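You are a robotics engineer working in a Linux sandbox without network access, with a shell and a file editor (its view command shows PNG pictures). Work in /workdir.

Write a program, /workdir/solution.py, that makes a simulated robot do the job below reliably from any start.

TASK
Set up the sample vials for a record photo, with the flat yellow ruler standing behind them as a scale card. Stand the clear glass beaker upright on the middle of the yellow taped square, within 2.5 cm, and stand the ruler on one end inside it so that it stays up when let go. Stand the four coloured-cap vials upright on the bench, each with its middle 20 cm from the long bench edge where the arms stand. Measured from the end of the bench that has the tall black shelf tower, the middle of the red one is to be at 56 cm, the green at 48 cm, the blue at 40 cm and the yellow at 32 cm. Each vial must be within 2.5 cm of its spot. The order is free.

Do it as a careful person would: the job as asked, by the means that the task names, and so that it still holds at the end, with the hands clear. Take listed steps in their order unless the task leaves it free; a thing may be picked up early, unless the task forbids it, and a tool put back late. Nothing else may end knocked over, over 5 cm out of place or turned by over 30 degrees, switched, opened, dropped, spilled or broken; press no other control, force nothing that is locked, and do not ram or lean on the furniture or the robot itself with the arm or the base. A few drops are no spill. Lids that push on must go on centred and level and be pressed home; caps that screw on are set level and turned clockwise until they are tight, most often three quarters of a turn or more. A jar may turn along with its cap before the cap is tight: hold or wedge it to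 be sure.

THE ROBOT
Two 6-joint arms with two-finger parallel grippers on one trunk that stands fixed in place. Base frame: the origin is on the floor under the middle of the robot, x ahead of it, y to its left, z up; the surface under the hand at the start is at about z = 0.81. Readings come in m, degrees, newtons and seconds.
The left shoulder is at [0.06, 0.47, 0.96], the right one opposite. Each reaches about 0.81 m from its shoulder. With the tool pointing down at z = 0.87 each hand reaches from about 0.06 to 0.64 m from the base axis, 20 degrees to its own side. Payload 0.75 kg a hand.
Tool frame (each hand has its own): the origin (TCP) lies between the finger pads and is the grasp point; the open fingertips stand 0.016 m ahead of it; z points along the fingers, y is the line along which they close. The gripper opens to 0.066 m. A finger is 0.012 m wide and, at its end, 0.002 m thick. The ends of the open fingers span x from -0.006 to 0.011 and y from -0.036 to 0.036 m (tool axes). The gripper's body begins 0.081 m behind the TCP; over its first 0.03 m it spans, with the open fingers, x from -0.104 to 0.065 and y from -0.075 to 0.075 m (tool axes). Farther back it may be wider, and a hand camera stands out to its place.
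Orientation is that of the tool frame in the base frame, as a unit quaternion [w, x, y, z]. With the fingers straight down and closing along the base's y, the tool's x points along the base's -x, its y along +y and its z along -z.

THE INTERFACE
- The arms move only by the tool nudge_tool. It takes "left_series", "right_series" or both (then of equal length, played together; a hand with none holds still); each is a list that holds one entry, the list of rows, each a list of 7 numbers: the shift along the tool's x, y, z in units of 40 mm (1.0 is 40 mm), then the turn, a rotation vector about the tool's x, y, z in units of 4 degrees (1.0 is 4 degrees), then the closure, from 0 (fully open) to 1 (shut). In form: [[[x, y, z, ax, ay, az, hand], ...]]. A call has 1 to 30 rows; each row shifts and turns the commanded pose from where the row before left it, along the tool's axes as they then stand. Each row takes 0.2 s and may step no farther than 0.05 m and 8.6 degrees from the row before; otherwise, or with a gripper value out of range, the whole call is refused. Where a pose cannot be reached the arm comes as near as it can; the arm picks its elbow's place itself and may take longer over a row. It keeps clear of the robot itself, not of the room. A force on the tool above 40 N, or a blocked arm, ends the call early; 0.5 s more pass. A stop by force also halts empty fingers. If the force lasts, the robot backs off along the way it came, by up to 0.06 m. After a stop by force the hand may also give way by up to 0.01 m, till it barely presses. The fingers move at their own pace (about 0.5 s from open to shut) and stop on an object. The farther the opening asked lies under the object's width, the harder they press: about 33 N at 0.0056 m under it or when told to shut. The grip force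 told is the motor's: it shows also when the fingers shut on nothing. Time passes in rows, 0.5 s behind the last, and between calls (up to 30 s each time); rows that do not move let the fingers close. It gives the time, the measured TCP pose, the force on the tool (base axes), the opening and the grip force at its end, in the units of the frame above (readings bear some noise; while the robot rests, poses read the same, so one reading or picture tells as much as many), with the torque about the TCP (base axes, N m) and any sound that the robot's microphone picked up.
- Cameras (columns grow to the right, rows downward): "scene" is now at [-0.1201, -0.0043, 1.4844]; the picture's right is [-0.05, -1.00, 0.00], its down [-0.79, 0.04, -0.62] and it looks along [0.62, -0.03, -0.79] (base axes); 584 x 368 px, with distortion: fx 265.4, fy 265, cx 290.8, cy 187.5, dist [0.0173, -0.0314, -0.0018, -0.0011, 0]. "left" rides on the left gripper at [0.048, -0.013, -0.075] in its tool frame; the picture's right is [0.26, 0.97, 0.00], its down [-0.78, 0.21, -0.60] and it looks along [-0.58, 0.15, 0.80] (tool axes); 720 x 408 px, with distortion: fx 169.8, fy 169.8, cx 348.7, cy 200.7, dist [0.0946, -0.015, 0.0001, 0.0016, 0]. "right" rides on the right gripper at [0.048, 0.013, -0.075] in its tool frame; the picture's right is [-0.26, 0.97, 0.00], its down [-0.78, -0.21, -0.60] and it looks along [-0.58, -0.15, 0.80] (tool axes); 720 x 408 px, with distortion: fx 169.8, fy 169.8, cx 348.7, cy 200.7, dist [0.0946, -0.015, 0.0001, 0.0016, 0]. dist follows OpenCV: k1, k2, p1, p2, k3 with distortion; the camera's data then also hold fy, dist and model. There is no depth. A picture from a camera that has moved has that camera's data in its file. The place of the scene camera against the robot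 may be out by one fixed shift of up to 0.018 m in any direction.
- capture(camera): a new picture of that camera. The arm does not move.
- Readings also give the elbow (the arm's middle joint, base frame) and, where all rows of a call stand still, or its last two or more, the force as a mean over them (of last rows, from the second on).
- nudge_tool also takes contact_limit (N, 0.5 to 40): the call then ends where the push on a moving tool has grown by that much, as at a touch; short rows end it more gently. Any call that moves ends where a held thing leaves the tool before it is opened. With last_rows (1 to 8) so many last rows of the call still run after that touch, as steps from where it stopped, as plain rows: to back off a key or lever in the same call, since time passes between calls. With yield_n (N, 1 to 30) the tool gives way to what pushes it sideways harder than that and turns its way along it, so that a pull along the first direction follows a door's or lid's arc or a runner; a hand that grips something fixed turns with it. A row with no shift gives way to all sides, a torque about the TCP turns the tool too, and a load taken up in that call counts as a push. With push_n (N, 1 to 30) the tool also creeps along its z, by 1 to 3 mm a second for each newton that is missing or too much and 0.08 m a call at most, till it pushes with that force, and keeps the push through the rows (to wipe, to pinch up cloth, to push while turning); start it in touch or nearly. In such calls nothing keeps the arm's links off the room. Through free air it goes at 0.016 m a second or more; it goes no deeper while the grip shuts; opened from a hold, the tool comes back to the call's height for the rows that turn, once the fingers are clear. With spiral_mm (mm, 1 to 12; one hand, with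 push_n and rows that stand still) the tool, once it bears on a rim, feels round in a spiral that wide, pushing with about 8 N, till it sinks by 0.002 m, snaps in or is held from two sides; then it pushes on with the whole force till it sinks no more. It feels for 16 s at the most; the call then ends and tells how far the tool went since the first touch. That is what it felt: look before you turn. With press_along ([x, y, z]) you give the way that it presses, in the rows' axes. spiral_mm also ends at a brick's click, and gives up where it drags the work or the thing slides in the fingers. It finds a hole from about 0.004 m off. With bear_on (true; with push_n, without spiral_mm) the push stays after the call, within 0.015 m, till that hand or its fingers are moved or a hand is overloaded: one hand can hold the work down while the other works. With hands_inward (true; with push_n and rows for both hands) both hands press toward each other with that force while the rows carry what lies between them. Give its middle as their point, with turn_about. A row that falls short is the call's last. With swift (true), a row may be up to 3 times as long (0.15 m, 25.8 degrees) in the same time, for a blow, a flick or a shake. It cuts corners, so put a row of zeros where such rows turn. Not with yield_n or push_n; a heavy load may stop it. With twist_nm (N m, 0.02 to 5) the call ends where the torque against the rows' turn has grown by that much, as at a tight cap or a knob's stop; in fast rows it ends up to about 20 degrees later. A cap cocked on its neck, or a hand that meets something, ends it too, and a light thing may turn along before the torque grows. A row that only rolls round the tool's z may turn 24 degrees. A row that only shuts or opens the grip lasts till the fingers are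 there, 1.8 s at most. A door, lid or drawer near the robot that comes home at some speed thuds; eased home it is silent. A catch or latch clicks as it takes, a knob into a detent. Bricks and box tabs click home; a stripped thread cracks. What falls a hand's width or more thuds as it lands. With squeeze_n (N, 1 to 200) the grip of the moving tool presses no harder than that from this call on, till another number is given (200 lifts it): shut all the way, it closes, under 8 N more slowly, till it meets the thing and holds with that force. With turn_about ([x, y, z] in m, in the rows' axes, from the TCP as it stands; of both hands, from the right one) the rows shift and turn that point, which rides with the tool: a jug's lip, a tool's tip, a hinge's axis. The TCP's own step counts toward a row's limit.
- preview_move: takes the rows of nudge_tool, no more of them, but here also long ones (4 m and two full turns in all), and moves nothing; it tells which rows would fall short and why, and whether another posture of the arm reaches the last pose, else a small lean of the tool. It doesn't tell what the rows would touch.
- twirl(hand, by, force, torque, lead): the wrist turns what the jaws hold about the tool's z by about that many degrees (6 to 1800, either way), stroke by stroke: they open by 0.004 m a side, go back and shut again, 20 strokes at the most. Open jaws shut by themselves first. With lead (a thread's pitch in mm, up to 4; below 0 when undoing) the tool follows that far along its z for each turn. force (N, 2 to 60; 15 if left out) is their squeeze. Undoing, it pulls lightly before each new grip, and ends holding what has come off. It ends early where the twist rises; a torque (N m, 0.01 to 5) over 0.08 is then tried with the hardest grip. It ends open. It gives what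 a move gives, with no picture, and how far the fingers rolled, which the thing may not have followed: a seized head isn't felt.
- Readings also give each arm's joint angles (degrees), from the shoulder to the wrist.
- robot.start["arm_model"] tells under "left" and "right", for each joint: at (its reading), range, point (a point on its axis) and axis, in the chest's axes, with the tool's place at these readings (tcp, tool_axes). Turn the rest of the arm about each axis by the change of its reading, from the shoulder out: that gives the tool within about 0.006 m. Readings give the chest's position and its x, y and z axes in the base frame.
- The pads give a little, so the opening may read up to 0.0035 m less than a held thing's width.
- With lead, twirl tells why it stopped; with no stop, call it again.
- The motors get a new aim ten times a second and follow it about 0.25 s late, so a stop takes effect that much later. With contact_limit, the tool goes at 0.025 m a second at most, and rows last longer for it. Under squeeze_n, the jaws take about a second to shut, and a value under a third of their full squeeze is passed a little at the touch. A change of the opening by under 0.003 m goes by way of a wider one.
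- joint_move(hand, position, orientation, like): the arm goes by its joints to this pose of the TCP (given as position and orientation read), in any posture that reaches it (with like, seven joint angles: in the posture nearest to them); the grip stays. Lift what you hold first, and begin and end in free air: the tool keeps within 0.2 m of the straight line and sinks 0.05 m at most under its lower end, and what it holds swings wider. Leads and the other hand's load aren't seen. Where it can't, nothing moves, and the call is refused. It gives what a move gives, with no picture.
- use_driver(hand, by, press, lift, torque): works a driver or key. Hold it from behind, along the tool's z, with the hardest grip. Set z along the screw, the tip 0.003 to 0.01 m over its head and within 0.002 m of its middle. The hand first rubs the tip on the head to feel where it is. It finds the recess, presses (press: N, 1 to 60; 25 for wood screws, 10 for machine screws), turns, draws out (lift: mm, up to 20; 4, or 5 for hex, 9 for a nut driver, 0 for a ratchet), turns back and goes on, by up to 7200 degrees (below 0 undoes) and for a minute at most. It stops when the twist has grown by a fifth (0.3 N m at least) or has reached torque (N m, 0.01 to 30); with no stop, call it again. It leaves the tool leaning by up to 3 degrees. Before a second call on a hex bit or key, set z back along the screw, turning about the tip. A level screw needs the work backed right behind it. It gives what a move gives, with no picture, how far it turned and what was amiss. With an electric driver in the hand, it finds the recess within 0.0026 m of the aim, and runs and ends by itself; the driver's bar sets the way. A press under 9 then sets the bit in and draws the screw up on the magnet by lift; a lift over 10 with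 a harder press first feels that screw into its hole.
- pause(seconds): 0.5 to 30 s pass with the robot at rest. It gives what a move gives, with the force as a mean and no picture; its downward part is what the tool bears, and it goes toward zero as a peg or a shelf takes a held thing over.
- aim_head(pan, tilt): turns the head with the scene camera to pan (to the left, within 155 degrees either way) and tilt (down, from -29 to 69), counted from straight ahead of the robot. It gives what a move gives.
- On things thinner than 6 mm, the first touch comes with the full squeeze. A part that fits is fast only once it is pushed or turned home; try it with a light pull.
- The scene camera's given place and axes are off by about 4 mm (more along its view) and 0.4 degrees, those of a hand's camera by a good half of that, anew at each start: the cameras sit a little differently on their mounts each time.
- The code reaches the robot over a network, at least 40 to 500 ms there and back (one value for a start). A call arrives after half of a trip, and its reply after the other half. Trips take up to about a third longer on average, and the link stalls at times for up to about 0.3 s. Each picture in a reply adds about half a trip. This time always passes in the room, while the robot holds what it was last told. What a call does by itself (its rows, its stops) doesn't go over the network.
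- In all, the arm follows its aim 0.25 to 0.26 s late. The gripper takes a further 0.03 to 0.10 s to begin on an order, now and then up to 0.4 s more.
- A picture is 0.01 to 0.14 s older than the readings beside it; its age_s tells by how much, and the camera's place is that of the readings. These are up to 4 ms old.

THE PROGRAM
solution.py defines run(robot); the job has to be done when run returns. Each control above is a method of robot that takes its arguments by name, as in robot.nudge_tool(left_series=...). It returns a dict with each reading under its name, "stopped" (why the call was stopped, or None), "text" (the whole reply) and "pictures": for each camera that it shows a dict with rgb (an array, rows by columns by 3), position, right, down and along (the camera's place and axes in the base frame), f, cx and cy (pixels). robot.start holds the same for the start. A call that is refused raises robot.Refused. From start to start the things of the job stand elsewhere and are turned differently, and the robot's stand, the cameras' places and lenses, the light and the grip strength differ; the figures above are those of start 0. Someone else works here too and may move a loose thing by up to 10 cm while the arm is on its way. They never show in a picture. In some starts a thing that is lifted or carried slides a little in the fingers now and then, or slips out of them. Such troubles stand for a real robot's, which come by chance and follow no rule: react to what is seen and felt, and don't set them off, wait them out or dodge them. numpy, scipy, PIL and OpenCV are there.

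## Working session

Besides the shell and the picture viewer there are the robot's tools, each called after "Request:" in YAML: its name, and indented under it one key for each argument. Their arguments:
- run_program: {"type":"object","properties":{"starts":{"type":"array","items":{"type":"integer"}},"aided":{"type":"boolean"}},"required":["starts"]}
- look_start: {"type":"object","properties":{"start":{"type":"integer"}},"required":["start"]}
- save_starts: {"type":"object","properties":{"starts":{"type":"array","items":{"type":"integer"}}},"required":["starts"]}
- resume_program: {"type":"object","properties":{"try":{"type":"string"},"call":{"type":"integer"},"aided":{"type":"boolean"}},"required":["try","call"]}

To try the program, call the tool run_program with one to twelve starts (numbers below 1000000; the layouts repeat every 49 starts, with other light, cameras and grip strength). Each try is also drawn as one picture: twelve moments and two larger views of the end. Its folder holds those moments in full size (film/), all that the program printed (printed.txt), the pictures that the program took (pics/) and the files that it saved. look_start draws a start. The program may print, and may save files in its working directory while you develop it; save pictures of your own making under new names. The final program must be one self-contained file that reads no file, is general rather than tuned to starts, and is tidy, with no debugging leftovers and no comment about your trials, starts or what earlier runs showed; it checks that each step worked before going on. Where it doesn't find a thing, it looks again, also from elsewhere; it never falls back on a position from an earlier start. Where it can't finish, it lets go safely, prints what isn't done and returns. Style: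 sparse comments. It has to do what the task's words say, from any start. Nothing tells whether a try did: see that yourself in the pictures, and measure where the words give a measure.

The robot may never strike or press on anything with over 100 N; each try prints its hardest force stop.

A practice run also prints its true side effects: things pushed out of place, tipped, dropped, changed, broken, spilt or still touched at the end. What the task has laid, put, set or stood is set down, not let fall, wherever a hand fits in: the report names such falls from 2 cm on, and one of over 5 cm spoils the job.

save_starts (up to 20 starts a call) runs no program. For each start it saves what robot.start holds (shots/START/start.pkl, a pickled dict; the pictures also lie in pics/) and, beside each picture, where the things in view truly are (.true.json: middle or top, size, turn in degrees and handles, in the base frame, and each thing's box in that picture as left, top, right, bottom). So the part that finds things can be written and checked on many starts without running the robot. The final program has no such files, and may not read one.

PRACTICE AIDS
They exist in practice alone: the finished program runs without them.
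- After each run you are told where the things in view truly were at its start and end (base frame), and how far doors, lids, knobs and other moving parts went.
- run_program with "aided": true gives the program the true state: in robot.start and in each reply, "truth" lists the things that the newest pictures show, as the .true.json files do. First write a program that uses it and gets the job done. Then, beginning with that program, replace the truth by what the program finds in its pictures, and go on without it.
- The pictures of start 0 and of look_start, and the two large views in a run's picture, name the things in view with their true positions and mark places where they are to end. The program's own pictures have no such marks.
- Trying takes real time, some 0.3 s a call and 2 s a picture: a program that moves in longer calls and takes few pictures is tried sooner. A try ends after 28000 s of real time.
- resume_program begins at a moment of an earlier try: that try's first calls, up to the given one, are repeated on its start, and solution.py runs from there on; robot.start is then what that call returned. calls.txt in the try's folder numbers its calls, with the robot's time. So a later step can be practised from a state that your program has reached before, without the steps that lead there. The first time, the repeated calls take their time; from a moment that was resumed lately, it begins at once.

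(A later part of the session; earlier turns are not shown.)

View /workdir/view/ends37.jpg

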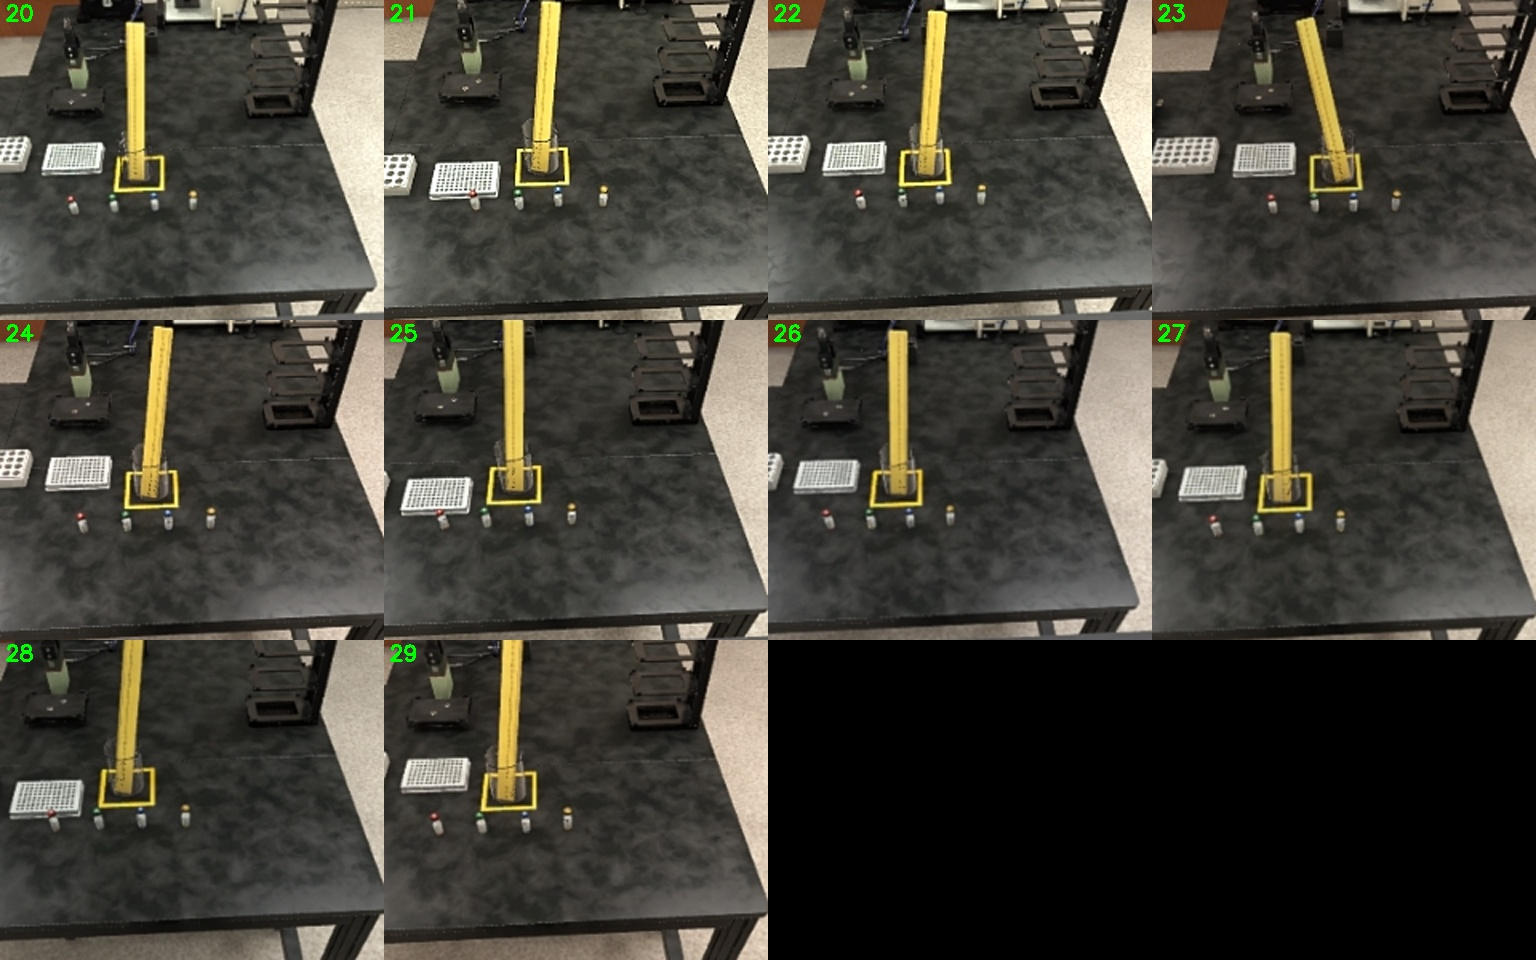

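View /workdir/runs/037_start28/film.png

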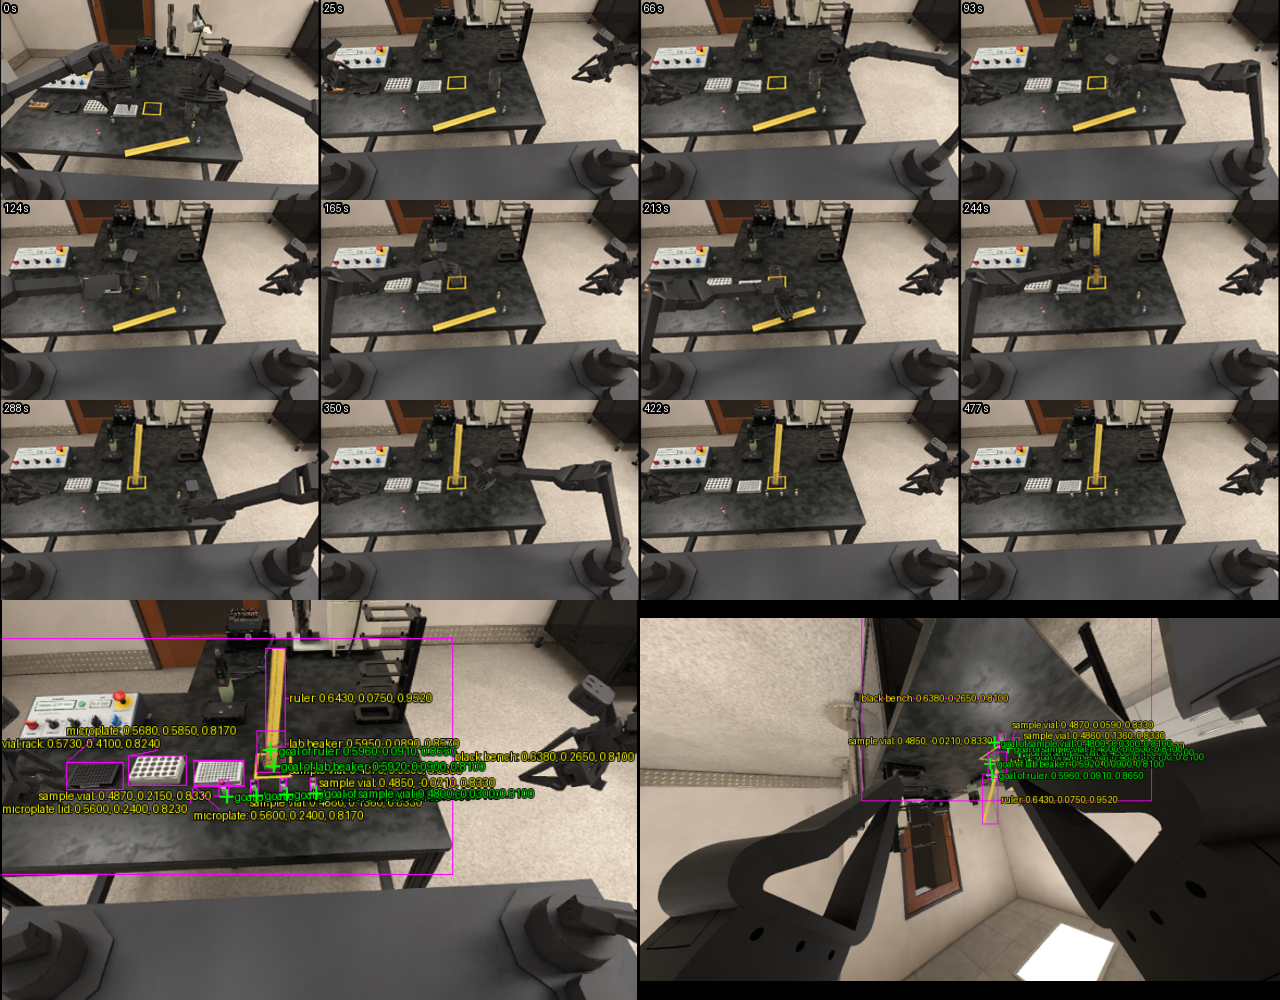

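Request:
run_program:
  starts: [30,31,32,33,34,35,36,37,38,39]

```text
start 30: the program ran to its end; ended at 400 s after 193 calls; force stops 0; side effects: none; picture: runs/038_start30/film.png
truly, at the start (base frame, m): sample vial middle [0.476, 0.244, 0.833], turned 93.0 degrees; black bench top [0.638, 0.215, 0.81], turned -90.0 degrees; sample vial middle [0.574, 0.21, 0.833], turned -37.0 degrees; lab beaker middle [0.647, -0.252, 0.857], turned 138.0 degrees; yellow taped square top [0.592, 0.04, 0.81], turned -90.0 degrees; ruler middle [0.396, 0.04, 0.811], turned -90.0 degrees; sample vial middle [0.474, -0.207, 0.833], turned -100.0 degrees; sample vial middle [0.536, -0.2, 0.833], turned -90.0 degrees; microplate lid middle [0.648, 0.19, 0.823], turned -90.0 degrees; microplate middle [0.648, 0.19, 0.817], turned -90.0 degrees
truly, at the end (base frame, m): sample vial middle [0.487, 0.16, 0.833], turned 87.0 degrees; black bench top [0.638, 0.215, 0.81], turned -90.0 degrees; sample vial middle [0.483, 0.083, 0.833], turned -53.0 degrees; lab beaker middle [0.592, 0.039, 0.857], turned -175.0 degrees; yellow taped square top [0.592, 0.04, 0.81], turned -90.0 degrees; ruler middle [0.64, 0.018, 0.95], turned -24.0 degrees; sample vial middle [0.484, 0.007, 0.833], turned -60.0 degrees; sample vial middle [0.484, -0.073, 0.833], turned -78.0 degrees; vial rack middle [0.661, 0.36, 0.824], turned -90.0 degrees
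truly, parts that move: front clamp jaw slides from -1 (shut) to 3 (open) mm: -1.1 at the start, -1.1 to -1.1 on the way, -1.1 at the end; rear clamp jaw slides from -1 (shut) to 3 (open) mm: -1.1 at the start, -1.1 to -1.1 on the way, -1.1 at the end; clamp valve turns from 0 (shut) to 90 (open) degrees: 0 at the start, 0 to 0 on the way, 0 at the end; air pump switch turns from 0 (shut) to 90 (open) degrees: 0 at the start, 0 to 0 on the way, 0 at the end; emergency stop slides from 0 (shut) to 6 (open) mm: 0 at the start, 0 to 0 on the way, 0 at the end
everything is in place

start 31: the program ran to its end; ended at 321 s after 153 calls; force stops 0; side effects: none; picture: runs/038_start31/film.png
truly, at the start (base frame, m): sample vial middle [0.447, 0.228, 0.833], turned -18.0 degrees; black bench top [0.588, 0.165, 0.81], turned -90.0 degrees; sample vial middle [0.496, 0.192, 0.833], turned 3.0 degrees; lab beaker middle [0.506, -0.12, 0.857], turned 103.0 degrees; yellow taped square top [0.542, -0.01, 0.81], turned -90.0 degrees; ruler middle [0.38, -0.007, 0.811], turned 95.0 degrees; sample vial middle [0.426, -0.25, 0.833], turned -92.0 degrees; sample vial middle [0.485, -0.236, 0.833], turned -130.0 degrees; microplate lid middle [0.602, 0.14, 0.823], turned -90.0 degrees; microplate middle [0.602, 0.14, 0.817], turned -90.0 degrees
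truly, at the end (base frame, m): sample vial middle [0.435, 0.118, 0.833], turned -30.0 degrees; black bench top [0.588, 0.165, 0.81], turned -90.0 degrees; sample vial middle [0.437, 0.035, 0.833], turned -26.0 degrees; lab beaker middle [0.548, -0.005, 0.857], turned 116.0 degrees; yellow taped square top [0.542, -0.01, 0.81], turned -90.0 degrees; ruler middle [0.594, 0.018, 0.951], turned 24.0 degrees; sample vial middle [0.438, -0.042, 0.833], turned -51.0 degrees; sample vial middle [0.437, -0.12, 0.833], turned -117.0 degrees; microplate middle [0.61, 0.485, 0.817], turned -88.0 degrees; vial rack middle [0.615, 0.31, 0.824], turned -90.0 degrees
truly, parts that move: front clamp jaw slides from -1 (shut) to 3 (open) mm: -1.1 at the start, -1.1 to -1.1 on the way, -1.1 at the end; rear clamp jaw slides from -1 (shut) to 3 (open) mm: -1.1 at the start, -1.1 to -1.1 on the way, -1.1 at the end; clamp valve turns from 0 (shut) to 90 (open) degrees: 0 at the start, 0 to 0 on the way, 0 at the end; air pump switch turns from 0 (shut) to 90 (open) degrees: 0 at the start, 0 to 0 on the way, 0 at the end; emergency stop slides from 0 (shut) to 6 (open) mm: 0 at the start, 0 to 0 on the way, 0 at the end; shaker heat dial turns from -60 (shut) to 60 (open) degrees: -60 at the start, -60 to -60 on the way, -60 at the end
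everything is in place

start 32: the program ran to its end; ended at 403 s after 182 calls; force stops 0; side effects: none; picture: runs/038_start32/film.png
truly, at the start (base frame, m): sample vial middle [0.403, 0.231, 0.833], turned -64.0 degrees; black bench top [0.638, 0.215, 0.81], turned -90.0 degrees; sample vial middle [0.5, 0.252, 0.833], turned -172.0 degrees; lab beaker middle [0.534, -0.04, 0.857], turned 2.0 degrees; yellow taped square top [0.592, 0.04, 0.81], turned -90.0 degrees; ruler middle [0.355, -0.032, 0.811], turned -106.0 degrees; sample vial middle [0.404, -0.213, 0.833], turned -52.0 degrees; sample vial middle [0.475, -0.215, 0.833], turned 158.0 degrees; microplate lid middle [0.592, 0.161, 0.823], turned -90.0 degrees; microplate middle [0.592, 0.161, 0.817], turned -90.0 degrees; vial rack middle [0.605, 0.331, 0.824], turned -90.0 degrees
truly, at the end (base frame, m): sample vial middle [0.486, 0.165, 0.833], turned -65.0 degrees; black bench top [0.638, 0.215, 0.81], turned -90.0 degrees; sample vial middle [0.486, 0.087, 0.833], turned 148.0 degrees; lab beaker middle [0.594, 0.032, 0.857], turned 12.0 degrees; yellow taped square top [0.592, 0.04, 0.81], turned -90.0 degrees; ruler middle [0.635, 0.067, 0.951], turned -139.0 degrees; sample vial middle [0.487, 0.008, 0.833], turned -19.0 degrees; sample vial middle [0.489, -0.07, 0.833], turned -167.0 degrees; vial rack middle [0.605, 0.331, 0.824], turned -90.0 degrees; microplate middle [0.6, 0.506, 0.817], turned -88.0 degrees
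truly, parts that move: front clamp jaw slides from -1 (shut) to 3 (open) mm: -1.1 at the start, -1.1 to -1.1 on the way, -1.1 at the end; rear clamp jaw slides from -1 (shut) to 3 (open) mm: -1.1 at the start, -1.1 to -1.1 on the way, -1.1 at the end; clamp valve turns from 0 (shut) to 90 (open) degrees: 0 at the start, 0 to 0 on the way, 0 at the end; air pump switch turns from 0 (shut) to 90 (open) degrees: 0 at the start, 0 to 0 on the way, 0 at the end; emergency stop slides from 0 (shut) to 6 (open) mm: 0 at the start, 0 to 0 on the way, 0 at the end
ruler: it is not where it was
everything is in place

start 33: the program ran to its end; ended at 367 s after 154 calls; force stops 0; side effects: none; picture: runs/038_start33/film.png
truly, at the start (base frame, m): sample vial middle [0.397, 0.232, 0.833], turned -97.0 degrees; black bench top [0.588, 0.215, 0.81], turned -90.0 degrees; sample vial middle [0.495, 0.242, 0.833], turned 89.0 degrees; lab beaker middle [0.586, -0.222, 0.857], turned 90.0 degrees; yellow taped square top [0.542, 0.04, 0.81], turned -90.0 degrees; ruler middle [0.337, 0.04, 0.811], turned -100.0 degrees; sample vial middle [0.391, -0.184, 0.833], turned 34.0 degrees; sample vial middle [0.458, -0.187, 0.833], turned 112.0 degrees; microplate lid middle [0.571, 0.19, 0.823], turned -90.0 degrees; microplate middle [0.571, 0.19, 0.817], turned -90.0 degrees
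truly, at the end (base frame, m): sample vial middle [0.438, 0.164, 0.833], turned -100.0 degrees; black bench top [0.588, 0.215, 0.81], turned -90.0 degrees; sample vial middle [0.435, 0.085, 0.833], turned 71.0 degrees; lab beaker middle [0.542, 0.032, 0.857], turned 97.0 degrees; yellow taped square top [0.542, 0.04, 0.81], turned -90.0 degrees; ruler middle [0.59, 0.018, 0.951], turned -17.0 degrees; sample vial middle [0.436, 0.006, 0.833], turned 69.0 degrees; sample vial middle [0.437, -0.075, 0.833], turned 124.0 degrees; vial rack middle [0.584, 0.36, 0.824], turned -90.0 degrees; microplate middle [0.579, 0.535, 0.817], turned -88.0 degrees; microplate lid middle [0.571, 0.19, 0.823], turned -90.0 degrees; microplate middle [0.571, 0.19, 0.817], turned -90.0 degrees
truly, parts that move: front clamp jaw slides from -1 (shut) to 3 (open) mm: -1.1 at the start, -1.1 to -1.1 on the way, -1.1 at the end; rear clamp jaw slides from -1 (shut) to 3 (open) mm: -1.1 at the start, -1.1 to -1.1 on the way, -1.1 at the end; clamp valve turns from 0 (shut) to 90 (open) degrees: 0 at the start, 0 to 0 on the way, 0 at the end; emergency stop slides from 0 (shut) to 6 (open) mm: 0 at the start, 0 to 0 on the way, 0 at the end; air pump switch turns from 0 (shut) to 90 (open) degrees: 0 at the start, 0 to 0 on the way, 0 at the end
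everything is in place

start 34: the program ran to its end; ended at 419 s after 167 calls; force stops 0; side effects: none; picture: runs/038_start34/film.png
truly, at the start (base frame, m): sample vial middle [0.416, 0.265, 0.833], turned -131.0 degrees; black bench top [0.588, 0.215, 0.81], turned -90.0 degrees; sample vial middle [0.488, 0.261, 0.833], turned -35.0 degrees; lab beaker middle [0.584, -0.185, 0.857], turned -125.0 degrees; yellow taped square top [0.542, 0.04, 0.81], turned -90.0 degrees; ruler middle [0.345, 0.04, 0.811], turned -90.0 degrees; sample vial middle [0.412, -0.148, 0.833], turned -94.0 degrees; sample vial middle [0.482, -0.165, 0.833], turned 171.0 degrees; microplate lid middle [0.597, 0.19, 0.823], turned -90.0 degrees; microplate middle [0.597, 0.19, 0.817], turned -90.0 degrees
truly, at the end (base frame, m): sample vial middle [0.436, 0.162, 0.833], turned -140.0 degrees; black bench top [0.588, 0.215, 0.81], turned -90.0 degrees; sample vial middle [0.435, 0.084, 0.833], turned -55.0 degrees; lab beaker middle [0.543, 0.035, 0.857], turned -127.0 degrees; yellow taped square top [0.542, 0.04, 0.81], turned -90.0 degrees; ruler middle [0.593, 0.025, 0.951], turned -9.0 degrees; sample vial middle [0.438, 0.001, 0.833], turned -62.0 degrees; sample vial middle [0.437, -0.076, 0.833], turned -178.0 degrees; vial rack middle [0.61, 0.36, 0.824], turned -90.0 degrees; microplate middle [0.605, 0.535, 0.817], turned -88.0 degrees; microplate lid middle [0.597, 0.19, 0.823], turned -90.0 degrees; microplate middle [0.597, 0.19, 0.817], turned -90.0 degrees
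truly, parts that move: front clamp jaw slides from -1 (shut) to 3 (open) mm: -1.1 at the start, -1.1 to -1.1 on the way, -1.1 at the end; rear clamp jaw slides from -1 (shut) to 3 (open) mm: -1.1 at the start, -1.1 to -1.1 on the way, -1.1 at the end; clamp valve turns from 0 (shut) to 90 (open) degrees: 0 at the start, 0 to 0 on the way, 0 at the end; air pump switch turns from 0 (shut) to 90 (open) degrees: 0 at the start, 0 to 0 on the way, 0 at the end; emergency stop slides from 0 (shut) to 6 (open) mm: 0 at the start, 0 to 0 on the way, 0 at the end
ruler: it is not where it was
everything is in place

start 35: the program ran to its end; ended at 316 s after 152 calls; force stops 0; side effects: none; picture: runs/038_start35/film.png
truly, at the start (base frame, m): sample vial middle [0.424, 0.188, 0.833], turned -153.0 degrees; black bench top [0.588, 0.115, 0.81], turned -90.0 degrees; sample vial middle [0.499, 0.14, 0.833], turned -104.0 degrees; lab beaker middle [0.67, -0.153, 0.857], turned 170.0 degrees; yellow taped square top [0.542, -0.06, 0.81], turned -90.0 degrees; ruler middle [0.36, -0.012, 0.811], turned 99.0 degrees; sample vial middle [0.424, -0.271, 0.833], turned -160.0 degrees; sample vial middle [0.492, -0.271, 0.833], turned -155.0 degrees; microplate lid middle [0.609, 0.09, 0.823], turned -90.0 degrees; microplate middle [0.609, 0.09, 0.817], turned -90.0 degrees
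truly, at the end (base frame, m): sample vial middle [0.436, 0.062, 0.833], turned -163.0 degrees; black bench top [0.588, 0.115, 0.81], turned -90.0 degrees; sample vial middle [0.436, -0.017, 0.833], turned -95.0 degrees; lab beaker middle [0.55, -0.055, 0.857], turned -163.0 degrees; yellow taped square top [0.542, -0.06, 0.81], turned -90.0 degrees; ruler middle [0.598, -0.04, 0.951], turned 17.0 degrees; sample vial middle [0.434, -0.094, 0.833], turned -144.0 degrees; sample vial middle [0.436, -0.172, 0.833], turned -127.0 degrees; microplate middle [0.614, 0.436, 0.817], turned -91.0 degrees; vial rack middle [0.622, 0.26, 0.824], turned -90.0 degrees; twenty gram test weight middle [0.617, 0.576, 0.827], turned -90.0 degrees; fifty gram test weight middle [0.617, 0.607, 0.831], turned -90.0 degrees; test weight stand middle [0.617, 0.61, 0.818], turned -90.0 degrees; clamp valve middle [0.705, 0.418, 0.862], turned to 0.0 degrees (shut 0.0, open 90.0)
truly, parts that move: front clamp jaw slides from -1 (shut) to 3 (open) mm: -1.1 at the start, -1.1 to -1.1 on the way, -1.1 at the end; rear clamp jaw slides from -1 (shut) to 3 (open) mm: -1.1 at the start, -1.1 to -1.1 on the way, -1.1 at the end; clamp valve turns from 0 (shut) to 90 (open) degrees: 0 at the start, 0 to 0 on the way, 0 at the end; air pump switch turns from 0 (shut) to 90 (open) degrees: 0 at the start, 0 to 0 on the way, 0 at the end; emergency stop slides from 0 (shut) to 6 (open) mm: 0 at the start, 0 to 0 on the way, 0 at the end
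everything is in place

start 36: the program ran to its end; ended at 492 s after 214 calls; force stops 0; side effects: none; picture: runs/038_start36/film.png
truly, at the start (base frame, m): sample vial middle [0.51, 0.238, 0.833], turned -72.0 degrees; black bench top [0.638, 0.215, 0.81], turned -90.0 degrees; sample vial middle [0.551, 0.263, 0.833], turned 125.0 degrees; lab beaker middle [0.649, -0.198, 0.857], turned -119.0 degrees; yellow taped square top [0.592, 0.04, 0.81], turned -90.0 degrees; ruler middle [0.412, 0.092, 0.811], turned -94.0 degrees; sample vial middle [0.478, -0.197, 0.833], turned -145.0 degrees; sample vial middle [0.545, -0.214, 0.833], turned 125.0 degrees; hundred gram test weight middle [0.659, 0.742, 0.835], turned -90.0 degrees; fifty gram test weight middle [0.659, 0.707, 0.831], turned -90.0 degrees; twenty gram test weight middle [0.659, 0.676, 0.827], turned -90.0 degrees; test weight stand middle [0.659, 0.71, 0.818], turned -90.0 degrees
truly, at the end (base frame, m): sample vial middle [0.488, 0.164, 0.833], turned -81.0 degrees; black bench top [0.638, 0.215, 0.81], turned -90.0 degrees; sample vial middle [0.485, 0.086, 0.833], turned 58.0 degrees; lab beaker middle [0.588, 0.044, 0.857], turned -53.0 degrees; yellow taped square top [0.592, 0.04, 0.81], turned -90.0 degrees; ruler middle [0.638, 0.03, 0.952], turned -15.0 degrees; sample vial middle [0.487, 0.005, 0.833], turned -106.0 degrees; sample vial middle [0.485, -0.074, 0.833], turned 140.0 degrees
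truly, parts that move: front clamp jaw slides from -1 (shut) to 3 (open) mm: -1.1 at the start, -1.1 to -1.1 on the way, -1.1 at the end; rear clamp jaw slides from -1 (shut) to 3 (open) mm: -1.1 at the start, -1.1 to -1.1 on the way, -1.1 at the end; clamp valve turns from 0 (shut) to 90 (open) degrees: 0 at the start, 0 to 0 on the way, 0 at the end; emergency stop slides from 0 (shut) to 6 (open) mm: 0 at the start, 0 to 0 on the way, 0 at the end; air pump switch turns from 0 (shut) to 90 (open) degrees: 0 at the start, 0 to 0 on the way, 0 at the end
ruler: it is not where it was
everything is in place

start 37: the program ran to its end; ended at 314 s after 156 calls; force stops 0; side effects: none; picture: runs/038_start37/film.png
truly, at the start (base frame, m): sample vial middle [0.414, 0.326, 0.833], turned 41.0 degrees; black bench top [0.588, 0.265, 0.81], turned -90.0 degrees; sample vial middle [0.483, 0.307, 0.833], turned -116.0 degrees; lab beaker middle [0.561, 0.026, 0.857], turned -37.0 degrees; yellow taped square top [0.542, 0.09, 0.81], turned -90.0 degrees; ruler middle [0.331, 0.176, 0.811], turned -79.0 degrees; sample vial middle [0.386, -0.15, 0.833], turned 105.0 degrees; sample vial middle [0.489, -0.121, 0.833], turned -131.0 degrees; microplate lid middle [0.568, 0.24, 0.823], turned -90.0 degrees; microplate middle [0.568, 0.24, 0.817], turned -90.0 degrees; vial rack middle [0.581, 0.41, 0.824], turned -90.0 degrees
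truly, at the end (base frame, m): sample vial middle [0.436, 0.212, 0.833], turned 17.0 degrees; black bench top [0.588, 0.265, 0.81], turned -90.0 degrees; sample vial middle [0.437, 0.133, 0.833], turned -137.0 degrees; lab beaker middle [0.541, 0.088, 0.857], turned -10.0 degrees; yellow taped square top [0.542, 0.09, 0.81], turned -90.0 degrees; ruler middle [0.594, 0.079, 0.951], turned -9.0 degrees; sample vial middle [0.435, 0.055, 0.833], turned 139.0 degrees; sample vial middle [0.435, -0.022, 0.833], turned -120.0 degrees; vial rack middle [0.581, 0.41, 0.824], turned -90.0 degrees; microplate lid middle [0.568, 0.24, 0.823], turned -90.0 degrees; microplate middle [0.568, 0.24, 0.817], turned -90.0 degrees; microplate middle [0.576, 0.585, 0.817], turned -88.0 degrees
truly, parts that move: front clamp jaw slides from -1 (shut) to 3 (open) mm: -1.1 at the start, -1.1 to -1.1 on the way, -1.1 at the end; rear clamp jaw slides from -1 (shut) to 3 (open) mm: -1.1 at the start, -1.1 to -1.1 on the way, -1.1 at the end; clamp valve turns from 0 (shut) to 90 (open) degrees: 0 at the start, 0 to 0 on the way, 0 at the end; air pump switch turns from 0 (shut) to 90 (open) degrees: 0 at the start, 0 to 0 on the way, 0 at the end; emergency stop slides from 0 (shut) to 6 (open) mm: 0 at the start, 0 to 0 on the way, 0 at the end
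everything is in place

start 38: the program ran to its end; ended at 321 s after 150 calls; force stops 0; side effects: none; picture: runs/038_start38/film.png
truly, at the start (base frame, m): sample vial middle [0.407, 0.345, 0.833], turned 99.0 degrees; black bench top [0.588, 0.265, 0.81], turned -90.0 degrees; sample vial middle [0.471, 0.317, 0.833], turned -44.0 degrees; lab beaker middle [0.454, 0.03, 0.857], turned 89.0 degrees; yellow taped square top [0.542, 0.09, 0.81], turned -90.0 degrees; ruler middle [0.317, 0.075, 0.811], turned -87.0 degrees; sample vial middle [0.395, -0.14, 0.833], turned 153.0 degrees; sample vial middle [0.473, -0.168, 0.833], turned -43.0 degrees; microplate lid middle [0.575, 0.24, 0.823], turned -90.0 degrees; microplate middle [0.575, 0.24, 0.817], turned -90.0 degrees; vial rack middle [0.588, 0.41, 0.824], turned -90.0 degrees
truly, at the end (base frame, m): sample vial middle [0.437, 0.215, 0.833], turned 72.0 degrees; black bench top [0.588, 0.265, 0.81], turned -90.0 degrees; sample vial middle [0.435, 0.135, 0.833], turned -66.0 degrees; lab beaker middle [0.537, 0.091, 0.857], turned 100.0 degrees; yellow taped square top [0.542, 0.09, 0.81], turned -90.0 degrees; ruler middle [0.586, 0.086, 0.952], turned -8.0 degrees; sample vial middle [0.435, 0.055, 0.833], turned -160.0 degrees; sample vial middle [0.435, -0.023, 0.833], turned -17.0 degrees; vial rack middle [0.588, 0.41, 0.824], turned -90.0 degrees; microplate lid middle [0.575, 0.24, 0.823], turned -90.0 degrees; microplate middle [0.575, 0.24, 0.817], turned -90.0 degrees; microplate middle [0.583, 0.585, 0.817], turned -88.0 degrees
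truly, parts that move: front clamp jaw slides from -1 (shut) to 3 (open) mm: -1.1 at the start, -1.1 to -1.1 on the way, -1.1 at the end; rear clamp jaw slides from -1 (shut) to 3 (open) mm: -1.1 at the start, -1.1 to -1.1 on the way, -1.1 at the end; clamp valve turns from 0 (shut) to 90 (open) degrees: 0 at the start, 0 to 0 on the way, 0 at the end; air pump switch turns from 0 (shut) to 90 (open) degrees: 0 at the start, 0 to 0 on the way, 0 at the end; emergency stop slides from 0 (shut) to 6 (open) mm: 0 at the start, 0 to 0 on the way, 0 at the end
everything is in place

start 39: the program ran to its end; ended at 336 s after 158 calls; force stops 0; side effects: none; picture: runs/038_start39/film.png
truly, at the start (base frame, m): sample vial middle [0.387, 0.231, 0.833], turned -51.0 degrees; black bench top [0.588, 0.165, 0.81], turned -90.0 degrees; sample vial middle [0.47, 0.218, 0.833], turned 75.0 degrees; lab beaker middle [0.638, -0.044, 0.857], turned -69.0 degrees; yellow taped square top [0.542, -0.01, 0.81], turned -90.0 degrees; ruler middle [0.312, -0.05, 0.811], turned -84.0 degrees; sample vial middle [0.391, -0.276, 0.833], turned -165.0 degrees; sample vial middle [0.451, -0.288, 0.833], turned 55.0 degrees; microplate lid middle [0.567, 0.14, 0.823], turned -90.0 degrees; microplate middle [0.567, 0.14, 0.817], turned -90.0 degrees
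truly, at the end (base frame, m): sample vial middle [0.439, 0.111, 0.833], turned -57.0 degrees; black bench top [0.588, 0.165, 0.81], turned -90.0 degrees; sample vial middle [0.437, 0.031, 0.833], turned 33.0 degrees; lab beaker middle [0.544, -0.011, 0.857], turned -52.0 degrees; yellow taped square top [0.542, -0.01, 0.81], turned -90.0 degrees; ruler middle [0.591, 0.007, 0.952], turned -157.0 degrees; sample vial middle [0.435, -0.047, 0.833], turned -135.0 degrees; sample vial middle [0.438, -0.124, 0.833], turned 73.0 degrees; microplate middle [0.575, 0.485, 0.817], turned -88.0 degrees; vial rack middle [0.58, 0.31, 0.824], turned -90.0 degrees; twenty gram test weight middle [0.575, 0.626, 0.827], turned -90.0 degrees; fifty gram test weight middle [0.575, 0.657, 0.831], turned -90.0 degrees
truly, parts that move: front clamp jaw slides from -1 (shut) to 3 (open) mm: -1.1 at the start, -1.1 to -1.1 on the way, -1.1 at the end; rear clamp jaw slides from -1 (shut) to 3 (open) mm: -1.1 at the start, -1.1 to -1.1 on the way, -1.1 at the end; clamp valve turns from 0 (shut) to 90 (open) degrees: 0 at the start, 0 to 0 on the way, 0 at the end; air pump switch turns from 0 (shut) to 90 (open) degrees: 0 at the start, 0 to 0 on the way, 0 at the end; emergency stop slides from 0 (shut) to 6 (open) mm: 0 at the start, 0 to 0 on the way, 0 at the end
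everything is in place
```

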